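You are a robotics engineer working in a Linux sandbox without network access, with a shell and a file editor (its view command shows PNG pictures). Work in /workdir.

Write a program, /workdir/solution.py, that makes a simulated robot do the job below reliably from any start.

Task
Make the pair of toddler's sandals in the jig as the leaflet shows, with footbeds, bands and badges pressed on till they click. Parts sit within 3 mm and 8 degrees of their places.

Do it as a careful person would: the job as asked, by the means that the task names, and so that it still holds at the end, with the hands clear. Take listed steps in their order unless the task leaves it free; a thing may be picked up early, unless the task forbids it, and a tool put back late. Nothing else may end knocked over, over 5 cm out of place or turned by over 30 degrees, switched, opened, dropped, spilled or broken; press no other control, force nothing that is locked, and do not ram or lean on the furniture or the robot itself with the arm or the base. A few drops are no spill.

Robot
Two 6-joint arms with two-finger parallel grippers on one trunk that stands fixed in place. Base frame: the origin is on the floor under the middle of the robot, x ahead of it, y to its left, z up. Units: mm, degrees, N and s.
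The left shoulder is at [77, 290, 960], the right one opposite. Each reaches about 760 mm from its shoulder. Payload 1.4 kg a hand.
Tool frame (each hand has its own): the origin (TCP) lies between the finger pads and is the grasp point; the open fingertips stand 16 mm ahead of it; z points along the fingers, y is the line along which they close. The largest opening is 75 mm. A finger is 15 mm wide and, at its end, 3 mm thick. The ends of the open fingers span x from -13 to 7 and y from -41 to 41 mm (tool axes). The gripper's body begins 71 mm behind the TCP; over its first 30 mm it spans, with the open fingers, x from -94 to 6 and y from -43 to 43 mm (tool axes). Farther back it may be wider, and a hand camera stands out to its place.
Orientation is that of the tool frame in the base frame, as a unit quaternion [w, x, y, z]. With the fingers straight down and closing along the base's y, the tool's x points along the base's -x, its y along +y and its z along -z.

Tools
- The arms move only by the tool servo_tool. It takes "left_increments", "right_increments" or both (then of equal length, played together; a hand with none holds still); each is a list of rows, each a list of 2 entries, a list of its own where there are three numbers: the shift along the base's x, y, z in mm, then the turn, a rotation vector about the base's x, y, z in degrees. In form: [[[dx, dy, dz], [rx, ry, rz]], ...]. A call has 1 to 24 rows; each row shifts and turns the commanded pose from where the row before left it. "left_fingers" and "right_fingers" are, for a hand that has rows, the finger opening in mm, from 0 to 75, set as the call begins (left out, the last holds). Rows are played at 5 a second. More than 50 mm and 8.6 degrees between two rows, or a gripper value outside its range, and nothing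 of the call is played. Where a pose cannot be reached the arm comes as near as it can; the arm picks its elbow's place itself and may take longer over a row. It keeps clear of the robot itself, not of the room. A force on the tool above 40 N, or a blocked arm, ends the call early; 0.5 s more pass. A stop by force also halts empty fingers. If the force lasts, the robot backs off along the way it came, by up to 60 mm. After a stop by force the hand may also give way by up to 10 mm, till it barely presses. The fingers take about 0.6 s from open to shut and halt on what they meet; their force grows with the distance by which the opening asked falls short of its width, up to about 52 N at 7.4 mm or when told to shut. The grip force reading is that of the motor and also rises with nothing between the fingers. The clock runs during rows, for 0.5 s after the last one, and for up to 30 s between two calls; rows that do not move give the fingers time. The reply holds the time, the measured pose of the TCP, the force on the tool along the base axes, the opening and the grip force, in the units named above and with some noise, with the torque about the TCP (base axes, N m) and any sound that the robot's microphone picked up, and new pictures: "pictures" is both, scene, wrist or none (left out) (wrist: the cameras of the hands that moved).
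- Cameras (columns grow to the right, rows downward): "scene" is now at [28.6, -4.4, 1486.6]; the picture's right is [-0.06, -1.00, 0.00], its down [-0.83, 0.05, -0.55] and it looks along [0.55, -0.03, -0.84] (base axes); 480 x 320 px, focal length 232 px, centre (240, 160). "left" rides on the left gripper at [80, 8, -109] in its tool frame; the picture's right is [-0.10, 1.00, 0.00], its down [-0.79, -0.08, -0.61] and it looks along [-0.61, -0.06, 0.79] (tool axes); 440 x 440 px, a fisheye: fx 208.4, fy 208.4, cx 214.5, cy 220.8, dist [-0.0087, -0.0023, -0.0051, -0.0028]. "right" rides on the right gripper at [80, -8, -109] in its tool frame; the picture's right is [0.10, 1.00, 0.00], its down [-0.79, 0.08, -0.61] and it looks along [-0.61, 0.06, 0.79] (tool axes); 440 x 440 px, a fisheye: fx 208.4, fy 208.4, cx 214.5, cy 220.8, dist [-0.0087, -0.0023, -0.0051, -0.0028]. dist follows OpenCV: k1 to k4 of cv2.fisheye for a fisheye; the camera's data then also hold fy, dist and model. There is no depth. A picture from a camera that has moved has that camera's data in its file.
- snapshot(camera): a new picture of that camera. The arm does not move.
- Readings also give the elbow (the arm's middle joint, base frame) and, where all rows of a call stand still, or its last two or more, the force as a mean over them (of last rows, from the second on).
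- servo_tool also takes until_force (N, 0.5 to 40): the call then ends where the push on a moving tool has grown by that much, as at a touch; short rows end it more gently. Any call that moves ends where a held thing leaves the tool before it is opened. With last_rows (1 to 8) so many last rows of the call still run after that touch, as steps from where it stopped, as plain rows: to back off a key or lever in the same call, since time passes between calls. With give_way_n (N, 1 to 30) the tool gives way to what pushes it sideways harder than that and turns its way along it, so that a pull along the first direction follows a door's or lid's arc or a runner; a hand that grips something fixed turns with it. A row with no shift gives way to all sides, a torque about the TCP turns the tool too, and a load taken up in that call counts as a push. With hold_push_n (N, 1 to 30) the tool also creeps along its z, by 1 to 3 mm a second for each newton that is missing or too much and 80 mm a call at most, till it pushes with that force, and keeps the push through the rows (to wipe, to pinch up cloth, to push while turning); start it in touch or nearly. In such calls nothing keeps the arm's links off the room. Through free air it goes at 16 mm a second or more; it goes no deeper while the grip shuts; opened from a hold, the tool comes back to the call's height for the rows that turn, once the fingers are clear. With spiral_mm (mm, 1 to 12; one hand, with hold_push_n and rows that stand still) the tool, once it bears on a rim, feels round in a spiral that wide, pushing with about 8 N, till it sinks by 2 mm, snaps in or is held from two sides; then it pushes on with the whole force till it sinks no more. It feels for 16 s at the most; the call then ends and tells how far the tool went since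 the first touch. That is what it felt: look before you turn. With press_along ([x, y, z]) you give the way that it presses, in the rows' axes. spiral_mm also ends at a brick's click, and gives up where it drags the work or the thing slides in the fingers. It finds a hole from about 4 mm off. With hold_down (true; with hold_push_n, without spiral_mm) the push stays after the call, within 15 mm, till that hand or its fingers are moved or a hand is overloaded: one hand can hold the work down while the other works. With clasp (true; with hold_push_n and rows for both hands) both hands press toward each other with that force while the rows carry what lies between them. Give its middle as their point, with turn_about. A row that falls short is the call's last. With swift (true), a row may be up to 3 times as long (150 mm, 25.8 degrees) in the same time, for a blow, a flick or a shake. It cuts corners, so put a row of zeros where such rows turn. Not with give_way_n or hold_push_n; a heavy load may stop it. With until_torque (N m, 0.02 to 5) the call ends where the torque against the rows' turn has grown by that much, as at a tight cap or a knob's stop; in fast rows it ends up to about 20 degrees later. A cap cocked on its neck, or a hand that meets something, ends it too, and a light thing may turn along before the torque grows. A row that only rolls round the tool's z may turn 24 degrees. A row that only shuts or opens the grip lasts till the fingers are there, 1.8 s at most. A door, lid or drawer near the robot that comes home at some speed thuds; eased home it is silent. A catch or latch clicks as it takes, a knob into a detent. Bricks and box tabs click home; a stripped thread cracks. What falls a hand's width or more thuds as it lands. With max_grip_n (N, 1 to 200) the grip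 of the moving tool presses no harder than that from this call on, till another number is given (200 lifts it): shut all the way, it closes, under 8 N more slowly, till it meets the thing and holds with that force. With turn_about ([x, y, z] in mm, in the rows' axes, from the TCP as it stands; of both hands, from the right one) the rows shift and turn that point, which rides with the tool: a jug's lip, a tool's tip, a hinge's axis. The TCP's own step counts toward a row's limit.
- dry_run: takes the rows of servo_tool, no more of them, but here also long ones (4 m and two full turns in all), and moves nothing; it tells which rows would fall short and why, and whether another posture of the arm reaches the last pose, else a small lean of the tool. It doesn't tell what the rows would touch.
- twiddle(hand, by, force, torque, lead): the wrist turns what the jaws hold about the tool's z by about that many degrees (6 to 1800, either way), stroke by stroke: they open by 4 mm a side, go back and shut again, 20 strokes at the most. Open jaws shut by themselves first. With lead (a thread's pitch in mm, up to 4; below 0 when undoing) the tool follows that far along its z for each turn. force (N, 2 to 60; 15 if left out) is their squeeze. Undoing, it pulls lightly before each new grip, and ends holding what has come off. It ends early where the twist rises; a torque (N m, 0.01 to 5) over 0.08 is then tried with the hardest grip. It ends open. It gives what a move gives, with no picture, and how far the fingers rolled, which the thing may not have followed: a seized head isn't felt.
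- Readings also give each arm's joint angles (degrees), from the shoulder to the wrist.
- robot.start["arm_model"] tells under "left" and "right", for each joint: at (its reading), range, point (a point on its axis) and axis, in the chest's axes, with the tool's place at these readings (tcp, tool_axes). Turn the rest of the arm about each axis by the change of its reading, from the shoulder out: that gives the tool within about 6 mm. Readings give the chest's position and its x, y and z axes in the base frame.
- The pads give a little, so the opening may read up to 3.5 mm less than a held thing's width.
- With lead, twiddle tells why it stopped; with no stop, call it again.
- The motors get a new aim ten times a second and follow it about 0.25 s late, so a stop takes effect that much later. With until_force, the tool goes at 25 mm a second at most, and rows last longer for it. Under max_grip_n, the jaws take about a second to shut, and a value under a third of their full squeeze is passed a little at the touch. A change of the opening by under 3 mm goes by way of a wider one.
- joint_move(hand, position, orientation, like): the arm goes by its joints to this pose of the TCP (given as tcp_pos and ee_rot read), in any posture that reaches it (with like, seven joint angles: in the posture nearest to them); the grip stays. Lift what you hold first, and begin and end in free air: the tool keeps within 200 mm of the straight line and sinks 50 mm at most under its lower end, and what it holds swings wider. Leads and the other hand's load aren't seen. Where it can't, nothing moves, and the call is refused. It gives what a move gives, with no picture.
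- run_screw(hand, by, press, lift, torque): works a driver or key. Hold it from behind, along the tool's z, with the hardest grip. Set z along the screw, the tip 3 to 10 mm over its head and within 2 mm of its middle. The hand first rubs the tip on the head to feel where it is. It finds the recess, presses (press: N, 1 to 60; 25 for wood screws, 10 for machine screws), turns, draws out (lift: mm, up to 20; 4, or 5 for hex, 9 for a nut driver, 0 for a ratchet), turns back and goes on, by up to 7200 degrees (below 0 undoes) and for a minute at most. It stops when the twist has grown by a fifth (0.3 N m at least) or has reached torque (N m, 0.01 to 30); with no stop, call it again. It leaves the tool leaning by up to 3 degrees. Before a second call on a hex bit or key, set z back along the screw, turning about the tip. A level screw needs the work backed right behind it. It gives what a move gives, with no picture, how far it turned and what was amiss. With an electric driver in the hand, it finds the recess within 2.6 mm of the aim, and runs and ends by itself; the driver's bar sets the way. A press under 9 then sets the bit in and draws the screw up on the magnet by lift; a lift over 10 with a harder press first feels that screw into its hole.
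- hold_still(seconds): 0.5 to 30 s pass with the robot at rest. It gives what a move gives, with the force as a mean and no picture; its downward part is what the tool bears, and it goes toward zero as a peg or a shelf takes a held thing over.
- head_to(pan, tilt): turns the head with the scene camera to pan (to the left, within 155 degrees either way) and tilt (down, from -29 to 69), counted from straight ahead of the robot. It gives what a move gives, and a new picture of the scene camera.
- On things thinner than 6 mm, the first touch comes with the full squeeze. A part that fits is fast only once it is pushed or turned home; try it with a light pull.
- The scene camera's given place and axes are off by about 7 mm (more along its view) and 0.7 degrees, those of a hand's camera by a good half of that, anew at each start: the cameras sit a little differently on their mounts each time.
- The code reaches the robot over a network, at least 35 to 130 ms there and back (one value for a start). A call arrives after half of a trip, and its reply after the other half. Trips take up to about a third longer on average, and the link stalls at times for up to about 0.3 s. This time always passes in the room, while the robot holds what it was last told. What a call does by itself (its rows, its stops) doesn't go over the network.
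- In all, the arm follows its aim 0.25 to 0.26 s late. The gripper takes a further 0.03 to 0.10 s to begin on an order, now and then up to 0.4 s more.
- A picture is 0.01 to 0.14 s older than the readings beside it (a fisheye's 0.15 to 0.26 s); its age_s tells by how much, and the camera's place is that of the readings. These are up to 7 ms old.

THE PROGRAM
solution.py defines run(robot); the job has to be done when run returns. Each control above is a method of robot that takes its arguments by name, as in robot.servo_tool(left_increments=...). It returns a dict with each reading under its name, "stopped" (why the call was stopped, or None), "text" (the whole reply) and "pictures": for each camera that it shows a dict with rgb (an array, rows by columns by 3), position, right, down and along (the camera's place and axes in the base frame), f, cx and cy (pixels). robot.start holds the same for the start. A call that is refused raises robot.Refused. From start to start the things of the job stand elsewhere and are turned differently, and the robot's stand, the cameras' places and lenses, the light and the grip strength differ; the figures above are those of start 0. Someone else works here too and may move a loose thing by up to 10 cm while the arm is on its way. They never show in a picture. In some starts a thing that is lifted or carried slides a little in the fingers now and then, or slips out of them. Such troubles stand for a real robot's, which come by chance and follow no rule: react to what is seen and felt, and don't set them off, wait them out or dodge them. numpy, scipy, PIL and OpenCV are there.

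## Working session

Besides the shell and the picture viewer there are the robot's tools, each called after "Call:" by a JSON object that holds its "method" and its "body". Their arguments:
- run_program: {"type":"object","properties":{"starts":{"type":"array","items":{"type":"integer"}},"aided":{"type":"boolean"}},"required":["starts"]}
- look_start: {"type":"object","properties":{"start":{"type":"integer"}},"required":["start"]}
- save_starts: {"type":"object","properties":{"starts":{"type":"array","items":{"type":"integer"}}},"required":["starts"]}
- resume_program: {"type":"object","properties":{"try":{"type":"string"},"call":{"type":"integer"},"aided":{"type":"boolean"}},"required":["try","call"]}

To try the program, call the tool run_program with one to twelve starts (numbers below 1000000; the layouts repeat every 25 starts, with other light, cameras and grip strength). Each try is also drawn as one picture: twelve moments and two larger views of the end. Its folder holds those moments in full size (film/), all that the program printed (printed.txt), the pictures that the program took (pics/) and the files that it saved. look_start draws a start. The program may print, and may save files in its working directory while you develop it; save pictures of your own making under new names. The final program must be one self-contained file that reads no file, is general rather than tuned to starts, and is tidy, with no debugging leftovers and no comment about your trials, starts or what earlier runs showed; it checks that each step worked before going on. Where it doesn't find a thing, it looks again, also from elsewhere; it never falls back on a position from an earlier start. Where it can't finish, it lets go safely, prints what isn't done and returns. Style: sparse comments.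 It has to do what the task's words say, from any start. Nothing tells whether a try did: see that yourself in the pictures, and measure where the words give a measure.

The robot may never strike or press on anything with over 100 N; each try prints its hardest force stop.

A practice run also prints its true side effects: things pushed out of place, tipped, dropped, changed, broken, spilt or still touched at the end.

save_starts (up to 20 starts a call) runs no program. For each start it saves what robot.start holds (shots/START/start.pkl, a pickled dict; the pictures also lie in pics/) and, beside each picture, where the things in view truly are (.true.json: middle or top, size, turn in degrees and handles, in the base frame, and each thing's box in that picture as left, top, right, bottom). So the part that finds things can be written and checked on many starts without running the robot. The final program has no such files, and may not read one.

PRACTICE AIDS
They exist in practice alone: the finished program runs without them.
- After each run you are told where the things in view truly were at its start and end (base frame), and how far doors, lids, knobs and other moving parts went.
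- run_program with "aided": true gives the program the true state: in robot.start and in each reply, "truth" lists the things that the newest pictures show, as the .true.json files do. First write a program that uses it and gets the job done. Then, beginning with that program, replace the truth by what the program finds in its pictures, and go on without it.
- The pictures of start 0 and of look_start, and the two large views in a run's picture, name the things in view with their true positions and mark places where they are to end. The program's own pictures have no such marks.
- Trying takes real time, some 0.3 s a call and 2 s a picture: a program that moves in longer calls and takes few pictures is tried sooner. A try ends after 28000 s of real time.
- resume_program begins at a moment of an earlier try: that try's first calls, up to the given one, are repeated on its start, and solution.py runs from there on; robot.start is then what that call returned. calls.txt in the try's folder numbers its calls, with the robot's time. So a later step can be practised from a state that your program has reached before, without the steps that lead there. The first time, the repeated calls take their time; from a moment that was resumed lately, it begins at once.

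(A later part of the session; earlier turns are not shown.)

View /workdir/v/a.png

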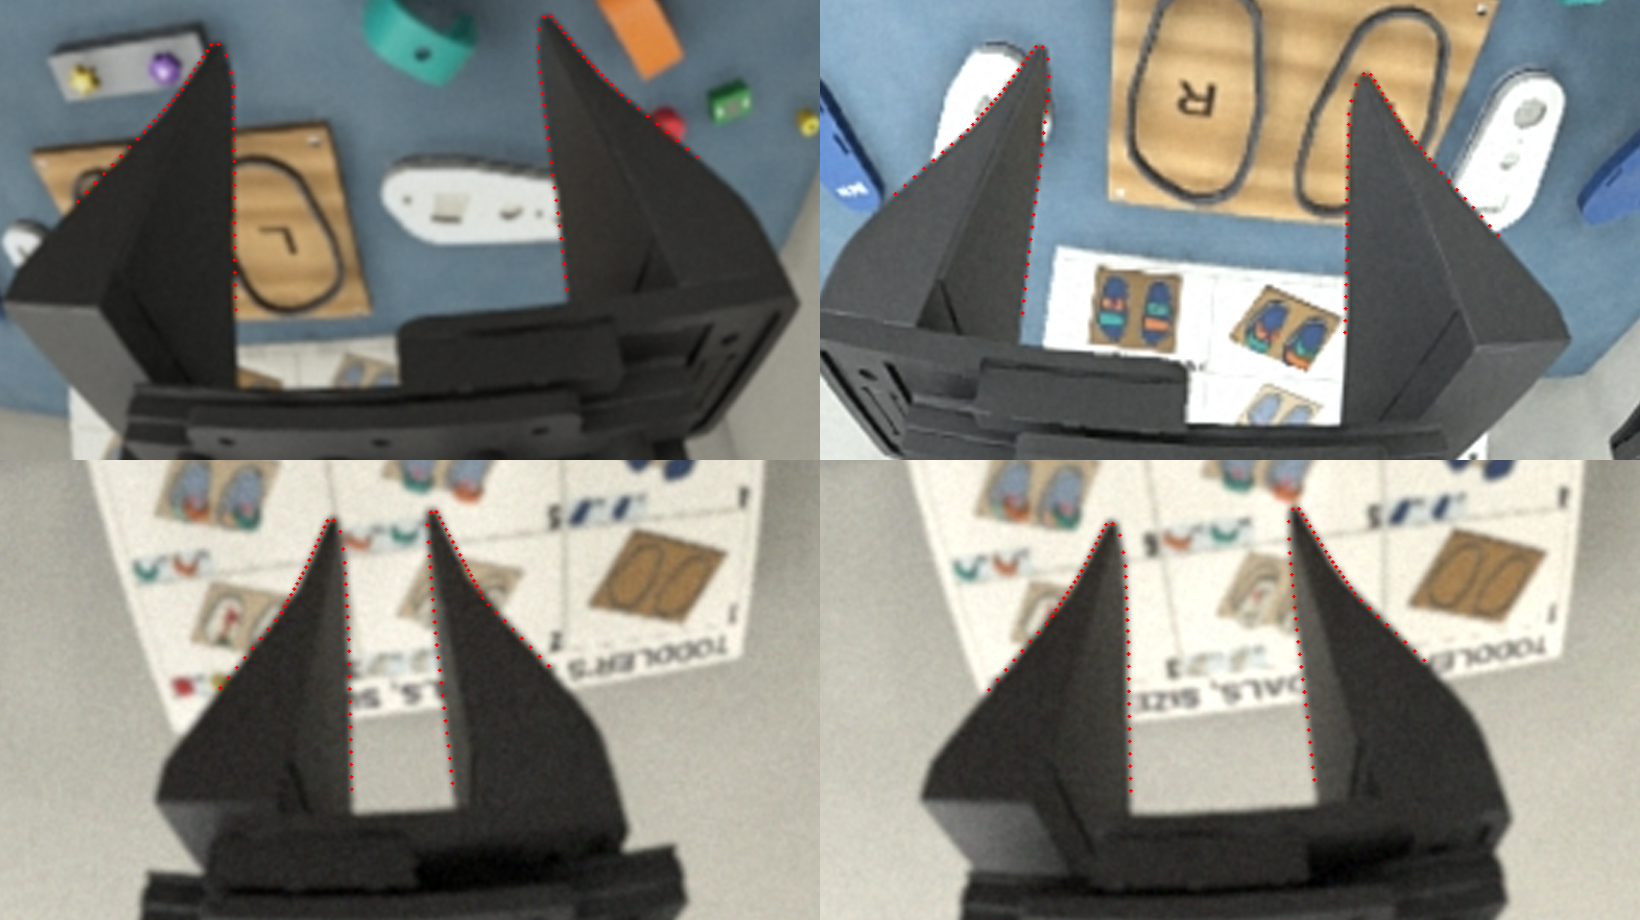

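```bash
cd /workdir && ls -la && cat kin.py && cat dev.py && cat rob.py
```

```text
total 9252
drwxr-xr-x  8 agent agent    4096 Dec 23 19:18 .
drwxr-xr-x 22 root  root     4096 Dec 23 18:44 ..
drwxr-xr-x  2 agent agent    4096 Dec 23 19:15 __pycache__
-rw-r--r--  1 agent agent   52592 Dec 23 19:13 ba.pkl
-rw-r--r--  1 agent agent    7021 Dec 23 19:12 ba.py
-rw-r--r--  1 agent agent    2583 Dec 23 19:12 dev.py
-rw-r--r--  1 agent agent    3043 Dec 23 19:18 fing.py
-rw-r--r--  1 agent agent   16796 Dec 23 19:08 jig1.pkl
-rw-r--r--  1 agent agent    1700 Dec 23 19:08 jig1.py
-rw-r--r--  1 agent agent    2121 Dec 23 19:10 kin.py
-rw-r--r--  1 agent agent 4646528 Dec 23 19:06 med_left.npy
-rw-r--r--  1 agent agent 4646528 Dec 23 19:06 med_right.npy
-rw-r--r--  1 agent agent     670 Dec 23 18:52 mont.py
drwxr-xr-x  2 agent agent    4096 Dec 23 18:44 pics
-rw-r--r--  1 agent agent    2342 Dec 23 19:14 rob.py
drwxr-xr-x  7 agent agent    4096 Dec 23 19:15 runs
drwxr-xr-x 30 agent agent    4096 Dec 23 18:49 shots
-rw-r--r--  1 agent agent    1342 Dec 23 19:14 solution.py
drwxr-xr-x  3 agent agent    4096 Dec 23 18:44 start0
-rw-r--r--  1 agent agent     377 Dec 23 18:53 t1.py
-rw-r--r--  1 agent agent     553 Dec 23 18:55 t2.py
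-rw-r--r--  1 agent agent     576 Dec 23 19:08 t3.py
-rw-r--r--  1 agent agent    1889 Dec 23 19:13 t4.py
-rw-r--r--  1 agent agent     516 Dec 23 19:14 t5.py
-rw-r--r--  1 agent agent     895 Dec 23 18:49 tab.py
drwxr-xr-x  2 agent agent    4096 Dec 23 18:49 v
-rw-r--r--  1 agent agent    1960 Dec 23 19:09 vis.py
import numpy as np
from scipy.spatial.transform import Rotation as Rot
def Rx(a): c,s=np.cos(a),np.sin(a); return np.array([[1,0,0],[0,c,-s],[0,s,c]])
def Ry(a): c,s=np.cos(a),np.sin(a); return np.array([[c,0,s],[0,1,0],[-s,0,c]])
def Rz(a): c,s=np.cos(a),np.sin(a); return np.array([[c,-s,0],[s,c,0],[0,0,1]])
D=np.diag([-1.,1,-1])
LIM=np.radians([[-148,173],[-88,118],[2,175],[-88,88],[2,178],[-118,118]])
def qof(o,h): return np.radians(np.array(o[h+'_joint angles'])[[0,1,3,4,5,6]])
def fk(q,s,full=False):
    # s=+1 left, -1 right
    p=np.array([60.,300*s,960]);P=[p];A=[np.array([0,0,-s*1.])]
    R=Rz(-s*q[0]);p=p+R@[20,0,0];P.append(p);A.append(R[:,1])
    R=R@Ry(q[1]);p=p+R@[0,0,264];P.append(p);A.append(R[:,1])
    R=R@Ry(q[2]-np.pi/2);p=p+R@[245,0,60];P.append(p);A.append(R[:,1])
    R=R@Ry(q[3]-np.pi/2);p=p+R@[0,0,-74];P.append(p);A.append(s*R[:,0])
    R=R@Rx(s*(q[4]-np.pi/2));P.append(p);A.append(s*R[:,2])
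    R=R@Rz(s*q[5]);p=p+R@[-44,0,-166.3]
    return (R@D,p,np.array(P),np.array(A)) if full else (R@D,p)
def ik(R,p,s):
    w=p-166.3*R[:,2]-44*R[:,0]-[60,300*s,960]
    az=np.arctan2(w[1],w[0]);M=Rz(-az)@R@D
    roll=np.arcsin(np.clip(-M[1,2],-1,1));pit=np.arctan2(M[0,2],M[2,2]);tw=np.arctan2(M[1,0],M[1,1])
    r=np.hypot(w[0],w[1])-20+74*np.sin(pit);z=w[2]+74*np.cos(pit)
    d=np.hypot(r,z);l=np.hypot(245,60)
    c=(d*d-264**2-l*l)/(2*264*l)
    if abs(c)>1:return None,d
    b=np.arccos(c);q2=np.arctan2(r,z)-np.arctan2(l*np.sin(b),264+l*np.cos(b));q3=b+np.arctan2(60,245)
    return np.array([-s*az,q2,q3,pit-q2-q3+np.pi,s*roll+np.pi/2,s*tw]),d
def ok(R,p,s,m=4,dmax=508):
    q,d=ik(R,np.array(p,float),s)
    return q is not None and d<dmax and np.all(q>LIM[:,0]+np.radians(m)) and np.all(q<LIM[:,1]-np.radians(m))
def toolR(yaw,lean,side=0): return Rz(np.radians(yaw))@Ry(-np.radians(lean))@Rx(np.radians(side))@D
def grav(q,s):
    R,p,P,A=fk(q,s,True)
    C=np.array([(P[1]+P[2])/2,(P[2]+P[3])/2,(P[3]+P[4])/2,P[4],p-R@[40,0,100]]);m=np.array([1.4,1.,.45,.4,.8])
    t=np.zeros(6)
    for j in range(1,6): t[j]=-(m[j-1:]*np.cross(A[j],C[j-1:]-P[j])[:,2]).sum()*.00981
    return t
import numpy as np, cv2, pickle, json
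from scipy.spatial.transform import Rotation as Rot
from scipy.optimize import least_squares
from PIL import Image
def q2R(q): return Rot.from_quat([q[1],q[2],q[3],q[0]]).as_matrix()
def rv(v): return Rot.from_rotvec(v).as_matrix()
def logR(R): return Rot.from_matrix(R).as_rotvec()
def orth(M):
    u,_,v=np.linalg.svd(M); return u@v
class Cam:
    def __init__(s,p):
        s.img=p['rgb']; s.p=np.array(p['position'],float); s.R=orth(np.array([p['right'],p['down'],p['along']],float).T)
        s.f=np.array([p['f'],p.get('fy',p['f'])]); s.c=np.array([p['cx'],p['cy']])-(0 if 'dist' in p else .5); s.k=p.get('dist') if p.get('model')=='fisheye' else None
    def projc(s,X):
        if s.k is None: return X[...,:2]/X[...,2:]*s.f+s.c
        r=np.hypot(X[...,0],X[...,1])+1e-9; t=np.arctan2(r,X[...,2]); t2=t*t; k=s.k
        d=t*(1+t2*(k[0]+t2*(k[1]+t2*(k[2]+t2*k[3]))))
        return X[...,:2]*(d/r)[...,None]*s.f+s.c
    def proj(s,P,R=None,p=None):
        return s.projc((np.asarray(P,float)-(s.p if p is None else p))@(s.R if R is None else R))
    def rayc(s,uv):
        m=(np.asarray(uv,float)-s.c)/s.f
        if s.k is None:
            v=np.concatenate([m,np.ones(m.shape[:-1]+(1,))],-1); return v/np.linalg.norm(v,axis=-1,keepdims=True)
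        d=np.linalg.norm(m,axis=-1)+1e-9; t=d.copy(); k=s.k
        for _ in range(8):
            t2=np.minimum(t,1.4)**2; t=d/(1+t2*(k[0]+t2*(k[1]+t2*(k[2]+t2*k[3]))))
        return np.concatenate([m*(np.sin(t)/d)[...,None],np.cos(t)[...,None]],-1)
    def onz(s,uv,z):
        v=s.rayc(uv)@s.R.T; return s.p+v*((z-s.p[2])/v[...,2])[...,None]
    def sample(s,P,interp=cv2.INTER_CUBIC):
        uv=s.proj(P).astype(np.float32); return cv2.remap(s.img,uv[...,0],uv[...,1],interp)
    def ortho(s,cx,cy,z,w,h,res):
        u=(np.arange(int(w/res))+.5)*res-w/2; v=(np.arange(int(h/res))+.5)*res-h/2
        U,V=np.meshgrid(u,v); return s.sample(np.stack([cx-V,cy-U,np.full_like(U,z)],-1))
    def look(s,P,w,n=400):
        a=np.asarray(P,float)-s.p; a/=np.linalg.norm(a); r=np.cross(a,[0,0,1.]); r/=np.linalg.norm(r); d=np.cross(a,r)
        u=np.linspace(-w/2,w/2,n); U,V=np.meshgrid(u,u)
        return s.sample(np.asarray(P,float)+U[...,None]*r+V[...,None]*d)
def tile(ims,cols,out='v/a.png'):
    h=max(i.shape[0] for i in ims);w=max(i.shape[1] for i in ims)
    W=np.zeros((h*((len(ims)+cols-1)//cols),w*min(cols,len(ims)),3),np.uint8)
    for k,i in enumerate(ims): W[(k//cols)*h:(k//cols)*h+i.shape[0],(k%cols)*w:(k%cols)*w+i.shape[1]]=i
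    Image.fromarray(W).save('/workdir/'+out)
from dev import *
from kin import *
np.set_printoptions(precision=2,suppress=True,linewidth=170)
LOG=[]
class H:
    def __init__(s,robot,n):
        s.r=robot;s.n=n;s.s=1 if n=='left' else -1;s.read(robot.start);s.p,s.R=s.mp,s.mR
    def read(s,o):
        s.o=o;s.mp=np.array(o[s.n+'_tcp_pos']);s.mR=q2R(o[s.n+'_ee_rot']);s.F=np.array(o[s.n+'_force']);s.w=o[s.n+'_width']
    def play(s,rows,pic=None,w=None,tag='',say=False,**k):
        if w is not None:k[s.n+'_fingers']=w
        while rows:
            a={s.n+'_increments':[[list(map(float,d)),list(map(float,v))] for d,v in rows[:24]]}
            for d,v in rows[:24]:s.p=s.p+d;s.R=rv(np.radians(v))@s.R
            rows=rows[24:]
            if pic and not rows:a['pictures']=pic
            o=s.r.servo_tool(**a,**k);s.read(o)
            if 'now the measured' in o['text'] or 'out of reach' in o['text']:s.p,s.R=s.mp,s.mR
            ex=[l for l in o['text'].split('\n') if not l.startswith(('left_','right_','time_s','chest','head pan','left joints allow','right joints allow','pictures','stops so'))]
            if ex or say:print(tag,o['time_s'],s.mp,'d',s.mp-s.p,'F',s.F,o.get(s.n+'_mean force',''),'w',s.w,o[s.n+'_gripper_force'],*ex)
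            if o['stopped']:break
        o['hand']=s.n;o['cmd']=(s.p,s.R);o['tag']=tag;LOG.append(o)
        return o
    def go(s,p,R=None,pic=None,step=35,still=2,**k):
        if R is None:R=s.R
        p=np.array(p,float)
        if not ok(R,p,s.s,1,513): print('skip',p);return None
        d=p-s.p; v=np.degrees(logR(R@s.R.T));Z=np.zeros(3)
        if np.linalg.norm(v)<20 and np.linalg.norm(d)<160:
            n=int(max(1,np.ceil(np.linalg.norm(d)/step),np.ceil(np.linalg.norm(v)/7)));rows=[(d/n,v/n)]*n
        else:
            q0=ik(s.R,s.p,s.s)[0];q1=ik(R,p,s.s)[0]
            for n in range(1,99):
                T=[(s.R,s.p)]+[fk(q0+(q1-q0)*t,s.s) for t in np.arange(1,n+1)/n]
                T=[(a,np.r_[b[:2],max(b[2],min(p[2],s.p[2]))]) for a,b in T]
                rows=[(b[1]-a[1],np.degrees(logR(b[0]@a[0].T))) for a,b in zip(T,T[1:])]
                if all(np.linalg.norm(a)<step and np.linalg.norm(b)<8 for a,b in rows):break
        return s.play(rows+[(Z,Z)]*still,pic,**k)
    def rel(s,d,**k):return s.go(s.p+d,**k)
    def cam(s,c,R,**k):
        return s.go(np.array(c)-R@np.array([80,8*s.s,-109]),R,**k)
```

```bash
cd /workdir && cat vis.py && cat ba.py && cat t4.py && cat fing.py && cat tab.py && cat solution.py
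```

```text
from dev import *
from kin import *
from scipy.ndimage import gaussian_filter1d
def densify(V,step):
    V=np.asarray(V,float);out=[]
    for a,b in zip(V,np.roll(V,-1,0)):
        n=max(1,int(np.ceil(np.linalg.norm(b-a)/step)));out.append(a+(b-a)*(np.arange(n)/n)[:,None])
    return np.vstack(out)
def normals(V):
    t=np.roll(V,-1,0)-np.roll(V,1,0);t/=np.linalg.norm(t,axis=1,keepdims=True);return np.c_[t[:,1],-t[:,0]]
def rect(a,b): return np.array([[-a,-b],[a,-b],[a,b],[-a,b]])/2
def outline(V,z0,z1,eye,minside=0):
    """contour of a prism seen from above: index, z, tangent, side-visible"""
    W=np.roll(V,-1,0);t=W-V;t=t/np.linalg.norm(t,axis=1,keepdims=True);n=np.c_[t[:,1],-t[:,0]];M=(V+W)/2
    vis=np.einsum('ij,ij->i',eye[:2]-M,n)>0
    return M,t,vis
def samp(F,uv):
    sh=uv.shape[:-1];u=uv.reshape(-1,sh[-1],2).astype(np.float32)
    return cv2.remap(F,u[...,0],u[...,1],cv2.INTER_LINEAR,borderMode=cv2.BORDER_CONSTANT).reshape(sh+F.shape[2:])
def search(F,like,bad,uv,n,L,out=None,shade=False):
    t=np.arange(-L-3,L+3.01,.5);g=uv[:,None]+n[:,None]*t[None,:,None];tg=np.c_[-n[:,1],n[:,0]][:,None]
    P=(samp(F,g)+samp(F,g+tg)+samp(F,g-tg))/3;K=samp(like,g);B=samp(bad,g)>0
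    d=np.linalg.norm(P[:,8:-4]-P[:,4:-8],axis=2)
    c=np.clip(K[:,1:-11]-K[:,11:-1],0,1)
    if shade: c=np.clip((K[:,2:-10]-K[:,10:-2])/(K[:,2:-10]+5)*6,0,1)
    if out is not None: c=c*samp(out,g)[:,11:-1]
    blocked=B[:,1:-11]|B[:,11:-1]|B[:,6:-6]
    pk=np.zeros(d.shape,bool);pk[:,1:-1]=(d[:,1:-1]>=d[:,:-2])&(d[:,1:-1]>d[:,2:])
    tt=t[6:-6];s=np.where(pk&~blocked&(c>.3),c*np.sqrt(d)*np.exp(-.5*(tt/L)**2),0)
    k=s.argmax(1);i=np.arange(len(k));good=(s[i,k]>0)&~B[:,len(t)//2];k=np.clip(k,1,d.shape[1]-2)
    a,b,e=d[i,k-1],d[i,k],d[i,k+1]
    return tt[k]+.25*(a-e)/np.minimum(a-2*b+e,-1e-6),good,b
def imgn(c,P,T,R,p):
    uv=c.proj(P,R,p);d=c.proj(P+T*.1,R,p)-uv;d/=np.linalg.norm(d,axis=1,keepdims=True)+1e-12
    return uv,np.c_[-d[:,1],d[:,0]]
from jig1 import *
np.set_printoptions(precision=2,suppress=True,linewidth=170)
PH=np.radians(np.arange(0,360,.5));U=np.c_[np.cos(PH),np.sin(PH)]
def polar(circ,al):
    h=(circ[:,:2]@U.T+circ[:,2:]).max(0);c=np.cos(PH[None]-al[:,None]);return np.where(c>.05,h/np.maximum(c,.05),1e9).min(1)
c0=np.array([[-59,0,27.5],[36,13,26],[36,-13,26],[64,-12,22.5]])
a=np.radians(np.arange(-180,180,.25));V=polar(c0,a)[:,None]*np.c_[np.cos(a),np.sin(a)];s=np.r_[0,np.cumsum(np.linalg.norm(np.diff(V,axis=0),axis=1))]
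AL=np.interp(np.linspace(0,s[-1],140,endpoint=False),s,a);DIR=np.c_[np.cos(AL),np.sin(AL)]
def circle(x,y,r,n=24): a=np.arange(n)*2*np.pi/n;return np.c_[x+r*np.cos(a),y+r*np.sin(a)]
def drect(x,y,a,b,na,nb):
    u=np.arange(na)/na-.5;v=np.arange(nb)/nb-.5
    return np.r_[np.c_[u,-.5+0*u],np.c_[.5+0*v,v],np.c_[-u,.5+0*u],np.c_[-.5+0*v,-v]]*[a,b]+[x,y]
rimpx=np.array([(760,835),(715,825),(675,795),(650,760),(597,490),(595,300),(610,200),(635,155),(675,120),(720,108),(765,118),(870,190),(915,245),(935,310),(937,480),(885,760),(855,800),(810,827)])
rp=densify(np.c_[(480-rimpx[:,1])/4,-(520-rimpx[:,0])/4-61],1);ra=np.arctan2(rp[:,1],rp[:,0]);o=np.argsort(ra)
G=dict(plate=[216,238,12],rimc=[0,61.],rimwh=[5,5.],rim=np.interp(AL[::2],ra[o],np.hypot(*rp.T)[o],period=2*np.pi)-2.5,
 sole=c0.ravel(),solef=np.zeros(70),bedf=np.zeros(70),h=[18,14.],
 pock=[33,0,24,32, -13,0,9, -57,0,14],slots=[37,0,30.5,21,5, -9,0,26,21,5],
 LS=[28,182,5.],RS=[62,-217,154.],LF=[3,340,-16.],RF=[87,-378,203.],intr=[0]*8)
K=list(G);SZ=np.cumsum([0]+[len(G[k]) for k in K]);g=np.concatenate([np.array(G[k],float) for k in K])
un=lambda g:{k:g[SZ[i]:SZ[i+1]] for i,k in enumerate(K)}
up=lambda f:np.interp(np.arange(140),np.arange(0,141,2),np.r_[f,f[0]])
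def place(V,pose,mir):
    if mir:V=(V*[1,-1])[::-1]
    return V@Rz(np.radians(pose[2]))[:2,:2].T+pose[:2]
def prisms(g):
    G=un(g);th=G['plate'][2];out=[('plate',drect(0,0,*G['plate'][:2],54,60),-th,0)]
    I=up(G['rim'])[:,None]*DIR;O=I+normals(I)*G['rimwh'][0]
    for m in (0,1):
        p=np.array([0,G['rimc'][1]*(1-2*m),0]);out+=[('rim',place(O,p,m),0,G['rimwh'][1]),('rim',place(I,p,m)[::-1],0,G['rimwh'][1])]
    r=polar(G['sole'].reshape(-1,3),AL);k=G['pock'];s=G['slots']
    for m,n in ((0,'L'),(1,'R')):
        z=-th+G['h'][0];out.append(('sole',place((r+up(G['solef']))[:,None]*DIR,G[n+'S'],m),-th,z))
        for V in (drect(*k[:4],8,10),circle(*k[4:7]),circle(*k[7:])):out.append(('pock',place(V,G[n+'S'],m)[::-1],z,z))
        z=-th+G['h'][1];out.append(('bed',place((r+up(G['bedf']))[:,None]*DIR,G[n+'F'],m),-th,z))
        for q in (s[:5],s[5:]):
            for e in (1,-1):out.append(('slot',place(drect(q[0],q[1]+e*q[2],q[3],q[4],7,1),G[n+'F'],m)[::-1],z,z))
    return out
def pts(g):
    o=[]
    for n,V,z0,z1 in prisms(g):
        M=(V+np.roll(V,-1,0))/2;o+=[np.c_[M,np.full(len(M),z0)],np.c_[M,np.full(len(M),z1)]]
    return np.vstack(o)
def measure(c,g,Ls):
    o=0;I=[];M=[];N=[];T=[];bad=c.bad.copy();PR=prisms(g)
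    for n,V,z0,z1 in PR:
        if n=='sole':
            cv2.fillPoly(bad,[cv2.convexHull(np.int32(c.proj(np.r_[np.c_[V,0*V[:,0]+z0],np.c_[V,0*V[:,0]+z1]])))],1)
    bad=np.maximum(c.bad,cv2.dilate(bad-c.bad,np.ones((5,5))))
    for n,V,z0,z1 in PR:
        m,t,v=outline(V,z0,z1,c.p);k=len(V);top=np.ones(k,bool) if n in('sole','pock','slot','bed') else ~v
        P=np.c_[m,np.where(top,z1,z0)];uv,nn=imgn(c,P,np.c_[t,0*v],c.R,c.p)
        sep=np.einsum('ij,ij->i',c.proj(np.c_[m,0*v+z0])-uv,nn)
        like,out=dict(plate=(c.wood,c.tab),rim=(1-c.wood,None),sole=(c.white,None),pock=(c.lum,None),bed=(c.blue,None),slot=(c.lum,None))[n]
        d,ok_,st=search(c.F,like,bad if n in('plate','rim') else c.bad,uv,-nn if False else nn,Ls,out,n in('pock','slot'))
        dist=np.linalg.norm(P-c.p,axis=1);ok_&=(dist<(420 if n not in('pock','slot') else 230))&((c.p[2]-P[:,2])/dist>.3)&(np.hypot(*(uv-c.c).T)<212)
        if n in('sole','bed'):ok_&=~v|(sep<.2)
        idx=o+np.arange(k)+k*top;o+=2*k
        I.append(idx[ok_]);M.append((uv+nn*d[:,None])[ok_]);N.append(nn[ok_]);T+= [n]*ok_.sum()
    return np.concatenate(I),np.vstack(M),np.vstack(N),np.array(T)
def feats(c):
    r,g,b=c.F.transpose(2,0,1);c.white=np.clip((r-125)/30,0,1)*np.clip((b-r*.8)/10,0,1);c.lum=g
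    c.blue=np.clip(((b-g)/(b+g+5)-.11)/.08,0,1);c.dil=np.zeros(6);c.f0=c.f.copy();c.c0=c.c.copy();c.k0=np.array(c.k)
if __name__=='__main__':
    C=[prep(o) for o in L]
    for c,(R,p) in zip(C,pickle.load(open('jig1.pkl','rb'))): c.R,c.p=R,p;feats(c)
    ng=len(g);g0=g.copy();sg=un(np.ones(ng)*10.);sg['plate'][:]=[10,1e-3,10];sg['solef'][:]=.15;sg['bedf'][:]=.15;sg['intr'][:]=np.array([2,2,2,.01]*2)*float(sys.argv[1]);sg['rimc'][0]=1e-3
    sg=np.concatenate([sg[k] for k in K])
    for it,Ls in enumerate((6,5,4,3,3,2,2,2)):
        X=pts(g);dX=np.stack([(pts(g+np.eye(ng)[i]*.02)-X)/.02 for i in range(ng)],-1)
        H=np.diag(1/sg**2);b=(g0-g)/sg**2;back=[];res={}
        for c in C:
            I,M,N,T=measure(c,g,Ls);P=X[I];f=lambda P,R,p:np.einsum('ij,ij->i',c.proj(P,R,p)-M,N);r=f(P,c.R,c.p)
            JX=np.stack([(f(P+e*.01,c.R,c.p)-r)/.01 for e in np.eye(3)],1)
            Jc=np.c_[np.stack([(f(P,rv(e*1e-4)@c.R,c.p)-r)/1e-4 for e in np.eye(3)],1),-JX];Jg=np.einsum('ij,ijk->ik',JX,dX[I])
            m=(M-c.c);e=ng-(8 if c.o['hand']=='left' else 4);Jg[:,e]=(m*N).sum(1)/208;Jg[:,e+1:e+3]=N;Jg[:,e+3]=(m*N).sum(1)*(m*m).sum(1)/208**2
            E=np.stack([T==n for n in ('plate','rim','sole','pock','bed','slot')],1)*1.;Jc=np.c_[Jc,E];r=r+E@c.dil;w=1/(1+(r/(Ls/6))**2)/np.where(T=='rim',1.5,.5)**2/(1+(np.linalg.norm(P-c.p,axis=1)/220)**4)
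            A=Jc.T@(w[:,None]*Jc)+np.diag([10,10,10,.003,.003,.003,100,10,100,20,100,20]);B=Jc.T@(w[:,None]*Jg);a=-Jc.T@(w*r)-np.r_[[0]*6,c.dil*[100,10,100,20,100,20]];Ai=np.linalg.inv(A)
            H+=Jg.T@(w[:,None]*Jg)-B.T@Ai@B;b+=-Jg.T@(w*r)-B.T@Ai@a;back.append((Ai,B,a));c.cov=Ai[:6,:6]
            for n in set(T):res.setdefault(n,[]).append(r[T==n])
        dg=np.linalg.solve(H,b);g=g+dg;it_=un(g)['intr']
        for c,(Ai,B,a) in zip(C,back):
            it_=un(g)['intr'][:4] if c.o['hand']=='left' else un(g)['intr'][4:];x=Ai@(a-B@dg);c.R=rv(x[:3])@c.R;c.p=c.p+x[3:6];c.dil=c.dil+x[6:];c.f=c.f0+it_[0];c.c=c.c0+it_[1:3];c.k=c.k0+[it_[3],0,0,0]
        print(it,{str(n):(len(np.concatenate(v)),round(float(np.median(abs(np.concatenate(v)))),2)) for n,v in res.items()})
    for k,v in un(g).items():print(k,v)
    print(un(g)['intr'][[3,7]]*100)
    print(np.mean([c.dil for c in C[:52]],0),np.mean([c.dil for c in C[52:]],0));X=pts(g);ims=[]
    for c in (C[0],C[27],C[52],C[83]):
        I,M,N,T=measure(c,g,2);uv=c.proj(X[I]);r=np.einsum('ij,ij->i',M-uv,N);im=cv2.resize(c.img,None,fx=2,fy=2,interpolation=cv2.INTER_CUBIC)
        for a,n,d in zip(uv,N,r): cv2.line(im,tuple(np.int32((a+.25)*2*8)),tuple(np.int32((a+.25+n*d*12)*2*8)),(255,0,0),1,cv2.LINE_AA,3)
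        ims.append(im[:620])
    tile(ims,2)
    pickle.dump((g,[(c.R,c.p,c.cov) for c in C]),open('ba.pkl','wb'))
from ba import *
g,PO=pickle.load(open('ba.pkl','rb'))
for h,s in (('left',1),('right',-1)):
    Dt=[]
    for o,(R,p,cov) in zip(L,PO):
        if o['hand']!=h:continue
        c=Cam(o['pictures'][h]);Rt=q2R(o[h+'_ee_rot']);pt=np.array(o[h+'_tcp_pos'])
        if not Dt:Rm=Rt.T@c.R;pm=Rt.T@(c.p-pt)
        q=qof(o,h);qc=ik(o['cmd'][1],o['cmd'][0],s)[0]
        W=np.linalg.cholesky(np.linalg.inv(cov+np.diag([1e-3]*3+[.3]*3)**2)).T*(1 if o['tag']=='r' else .4)
        Dt.append((q,Rt,pt,R,p,W,grav(q,s),np.degrees(qc-q),o['tag'],c))
    def model(x,d):
        q,Rt,pt,R,p,W,tau,lag,tag,c=d
        dq=x[:6]+x[6:12]*tau+x[12:18]*np.clip(lag/.15,-1,1)
        R0,p0=fk(q,s);R1,p1=fk(q+np.radians(dq),s)
        Ra,pa=R1@R0.T@Rt,pt+p1-p0;Rc,pc=Ra@Rm,pa+Ra@pm
        Rc=Rc@rv(np.radians(x[18:21]));pc=pc+Ra@x[21:24]
        Rj=rv(np.radians(x[24:27]));return np.r_[logR(Rj.T@Rc@R.T),Rj.T@(pc-[441,50.3,751.5]-x[27:30])/(1+x[30]/100)-p]
    for name,sg in (('off',[3]*6+[1e-4]*12+[.5]*3+[4]*3+[1e-4]*6+[1]),('+grav',[3]*6+[1]*6+[1e-4]*6+[.5]*3+[4]*3+[1e-4]*6+[1]),('+bl',[3]*6+[1]*12+[.5]*3+[4]*3+[1e-4]*6+[1]),('+base',[3]*6+[1]*12+[.5]*3+[4]*3+[1]*3+[5]*3+[1])):
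        sg=np.array(sg)
        f=lambda y:np.r_[np.concatenate([d[5]@model(y*sg,d) for d in Dt]),y]
        y=np.zeros(31)
        for it in range(3):
            r=f(y);Jm=np.stack([(f(y+e*.01)-r)/.01 for e in np.eye(31)],1);w=1/np.sqrt(1+(r/3)**2*(it>0));y-=np.linalg.lstsq(Jm*w[:,None],r*w,rcond=None)[0]
        x=y*sg;E=np.array([model(x,d) for d in Dt])
        E[:,3:]+=np.cross(E[:,:3],[d[2]-d[9].p for d in Dt]);E[:,:3]*=57.3
        print(h,name,round((f(y)**2).sum()),'med',1.48*np.median(abs(E[26:]),0));print('    ',x[:6],x[6:12],x[12:18],'\n    ',x[18:24],x[24:])
    if s>0:
        for d,e in list(zip(Dt,E))[26:]:print(np.degrees(d[0]).round(),e,np.sqrt(np.diag(np.linalg.inv(d[5].T@d[5])))[3:].round(1))
from vis import *
np.set_printoptions(precision=2,suppress=True,linewidth=170)
C=[];NM={1:[],-1:[]}
def add(o,h,key):
    c=Cam(o['pictures'][h]);c.s=1 if h=='left' else -1;Rt=q2R(o[h+'_ee_rot']);c.R=Rt.T@c.R;c.p=Rt.T@(c.p-o[h+'_tcp_pos']);c.w=o[h+'_width'];c.key=key
    c.F=cv2.GaussianBlur(c.img.astype(np.float32),(0,0),.6);r,g,b=c.F.transpose(2,0,1);c.K=np.clip((110-c.F.max(2))/25,0,1)*np.clip(1.6-abs(b-r)/(g+10)*5,0,1);NM[c.s].append((c.R,c.p));C.append(c)
for s in list(range(27))+[50]:
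    S=pickle.load(open(f'shots/{s}/start.pkl','rb'))
    for h in ('left','right'):add(S,h,(s,h))
for o in pickle.load(open('runs/007_start2/log.pkl','rb')):
    if o['tag']=='fing' and o['left_width']>5:
        for k in range(3):add(o,'left',(2,'left'))
NOM={s:(orth(np.mean([a for a,b in v[:28]],0)),np.mean([b for a,b in v[:28]],0)) for s,v in NM.items()};print(NOM[1][0].T.round(4).tolist(),NOM[1][1],NOM[-1][0].T.round(4).tolist(),NOM[-1][1])
keys=sorted({c.key for c in C});M={k:np.zeros(6) for k in keys}
# chain: inner far edge up to the tip, then the outer edge
g0=np.array([[-55,0,-27],[-28,0,0],[-10,0,15],[5,0,16],[5,3,16],[6,8,-2],[6,14,-20],[6,20,-38]],float);g=g0.copy()
sg=np.array([[8,1,.01],[8,1,.01],[3,1,1],[2,.5,1],[2,1,1],[4,4,.01],[4,4,.01],[4,4,.01]]).ravel()
NS=[12,8,2,1,8,8,8]
def chain(g,w):
    P=np.vstack([a+(b-a)*((np.arange(n)+.5)/n)[:,None] for a,b,n in zip(g,g[1:],NS)]);T=np.vstack([np.tile(b-a,(n,1)) for a,b,n in zip(g,g[1:],NS)]);T=T/np.linalg.norm(T,axis=1)[:,None]
    P=P+[0,w/2,0];return np.r_[P,P*[1,-1,1]],np.r_[T,-T*[1,-1,1]]
pose=lambda c,m:(rv(np.radians(m[:3]))@NOM[c.s][0],NOM[c.s][1]+m[3:])
sm=np.array([.3,.3,.3,2.5,2.5,2.5]);Z=np.zeros((440,440),np.float32)
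for it,Ls in enumerate((12,10,8,6,4,3,2,2,2)):
    n_=24+6*len(keys);H=np.diag(np.r_[1/sg**2,np.tile(1/sm**2,len(keys))]);b=np.r_[(g0-g).ravel()/sg**2,np.concatenate([-M[k]/sm**2 for k in keys])];res=[]
    for c in C:
        m=M[c.key];P,T=chain(g,c.w);uv,n=imgn(c,P,T,*pose(c,m));n=n*np.sign(n[5]@(uv[5]-uv[38]));d,ok_,_=search(c.F,c.K,Z,uv,n,Ls);mm=uv+n*d[:,None]
        f=lambda g,m:np.einsum('ij,ij->i',c.proj(chain(g,c.w)[0],*pose(c,m))-mm,n);r=f(g,m);J=np.zeros((len(r),n_))
        for i in range(24):J[:,i]=(f(g+np.eye(24)[i].reshape(8,3)*.01,m)-r)/.01
        k=24+6*keys.index(c.key)
        for i in range(6):J[:,k+i]=(f(g,m+np.eye(6)[i]*.01)-r)/.01
        w=ok_/(1+(r/(Ls/6))**2)/.4**2;H+=J.T@(w[:,None]*J);b-=J.T@(w*r);res.append(np.where(ok_,r,np.nan));c.uv=uv
    x=np.linalg.solve(H,b);g=g+x[:24].reshape(8,3)
    for i,k in enumerate(keys):M[k]=M[k]+x[24+6*i:30+6*i]
    print(it,np.nanmedian(abs(np.array(res))),np.isfinite(res).mean())
print(g);print(np.nanmedian(res,0)[:47]);A=np.array(list(M.values()));print(A.mean(0),A.std(0),M[(2,'left')],M[(2,'right')])
ims=[]
for c in (C[0],C[5],C[56],C[59]):
    im=cv2.resize(c.img,None,fx=3,fy=3,interpolation=cv2.INTER_CUBIC)
    for u in c.uv:cv2.circle(im,tuple(np.int32((u*3+1)*8)),10,(255,0,0),-1,cv2.LINE_AA,3)
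    ims.append(im[540:1000,260:1080])
tile(ims,2)
import json,pickle,glob,numpy as np
import sys
def things(s):
    out={}
    for c in ['scene','left','right']:
        for t in json.load(open(f'shots/{s}/pics/000_{c}.true.json'))['things']:
            out[(t['name'],tuple(t['centre']))]=t
    return list(out.values())
if __name__=='__main__':
    for s in list(range(27))+[50]:
        T=things(s)
        ab={'left sandal sole':'LS','right sandal sole':'RS','heel cushion':'hc','squeaker':'sq','light module':'lm','left sandal footbed':'LF','right sandal footbed':'RF','orange low sandal band':'OL','teal high sandal band':'TH','teal low sandal band':'TL','orange high sandal band':'OH','yellow star badge':'YS','purple flower badge':'PF'}
        print(s,len(T),' '.join(f"{ab.get(t['name'],t['name'])}({t['centre'][0]:.0f},{t['centre'][1]:.0f},{t['yaw']:.0f})" for t in T), set(t['foot_top_z'][0] for t in T), set(t['tilt'] for t in T))
import sys; sys.path.insert(0,'/workdir')
from rob import *
def run(robot):
    L=H(robot,'left');Rr=H(robot,'right');Z=np.zeros(3)
    Rr.go([230,-420,960],toolR(0,0))
    L.go([430,100,830],toolR(0,15),say=True,still=0,tag='big')
    for i in range(6):L.play([(Z,Z)],say=True,tag='wait')
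    for ax in (0,1,2):
        for d in (1,1,1,1,-1,-1,-1,-1,-1,-1,1,1):
            p=L.mp;L.rel(np.eye(3)[ax]*d,still=0);print(ax,d,L.mp-p,L.mp-L.p)
    L.go([430,50,780],toolR(0,15),w=0,say=True,tag='over')
    L.go([430,50,745],step=4,until_force=4,say=True,tag='touch')
    for i in range(9):L.rel([0,0,-2],say=True,tag='push')
    for i in range(5):L.rel([0,0,5],say=True,tag='up')
    L.play([(Z,Z)]*5,hold_push_n=10,say=True,tag='hp10')
    L.play([(Z,Z)]*3,say=True,tag='after')
    L.play([(Z,Z)]*5,hold_push_n=30,say=True,tag='hp30')
    L.play([(Z,Z)]*3,say=True,tag='after')
    L.rel([0,0,60],say=True,tag='lift')
    L.go([400,100,950],toolR(0,0),w=75)
    Rr.cam([380,-170,1010],toolR(90,75),pic='wrist',tag='side')
    L.go([400,100,950],toolR(90,0));robot.snapshot(camera='right')
    L.go([400,100,950],toolR(0,0),w=0);robot.snapshot(camera='right')
    Rr.go([230,-420,960],toolR(0,0))
    for w in (0,20,40,60,75):L.go([480,50,950],toolR(0,50),w=w,pic='wrist',tag='fing',still=4,say=True)
    pickle.dump(LOG,open('log.pkl','wb'))
```

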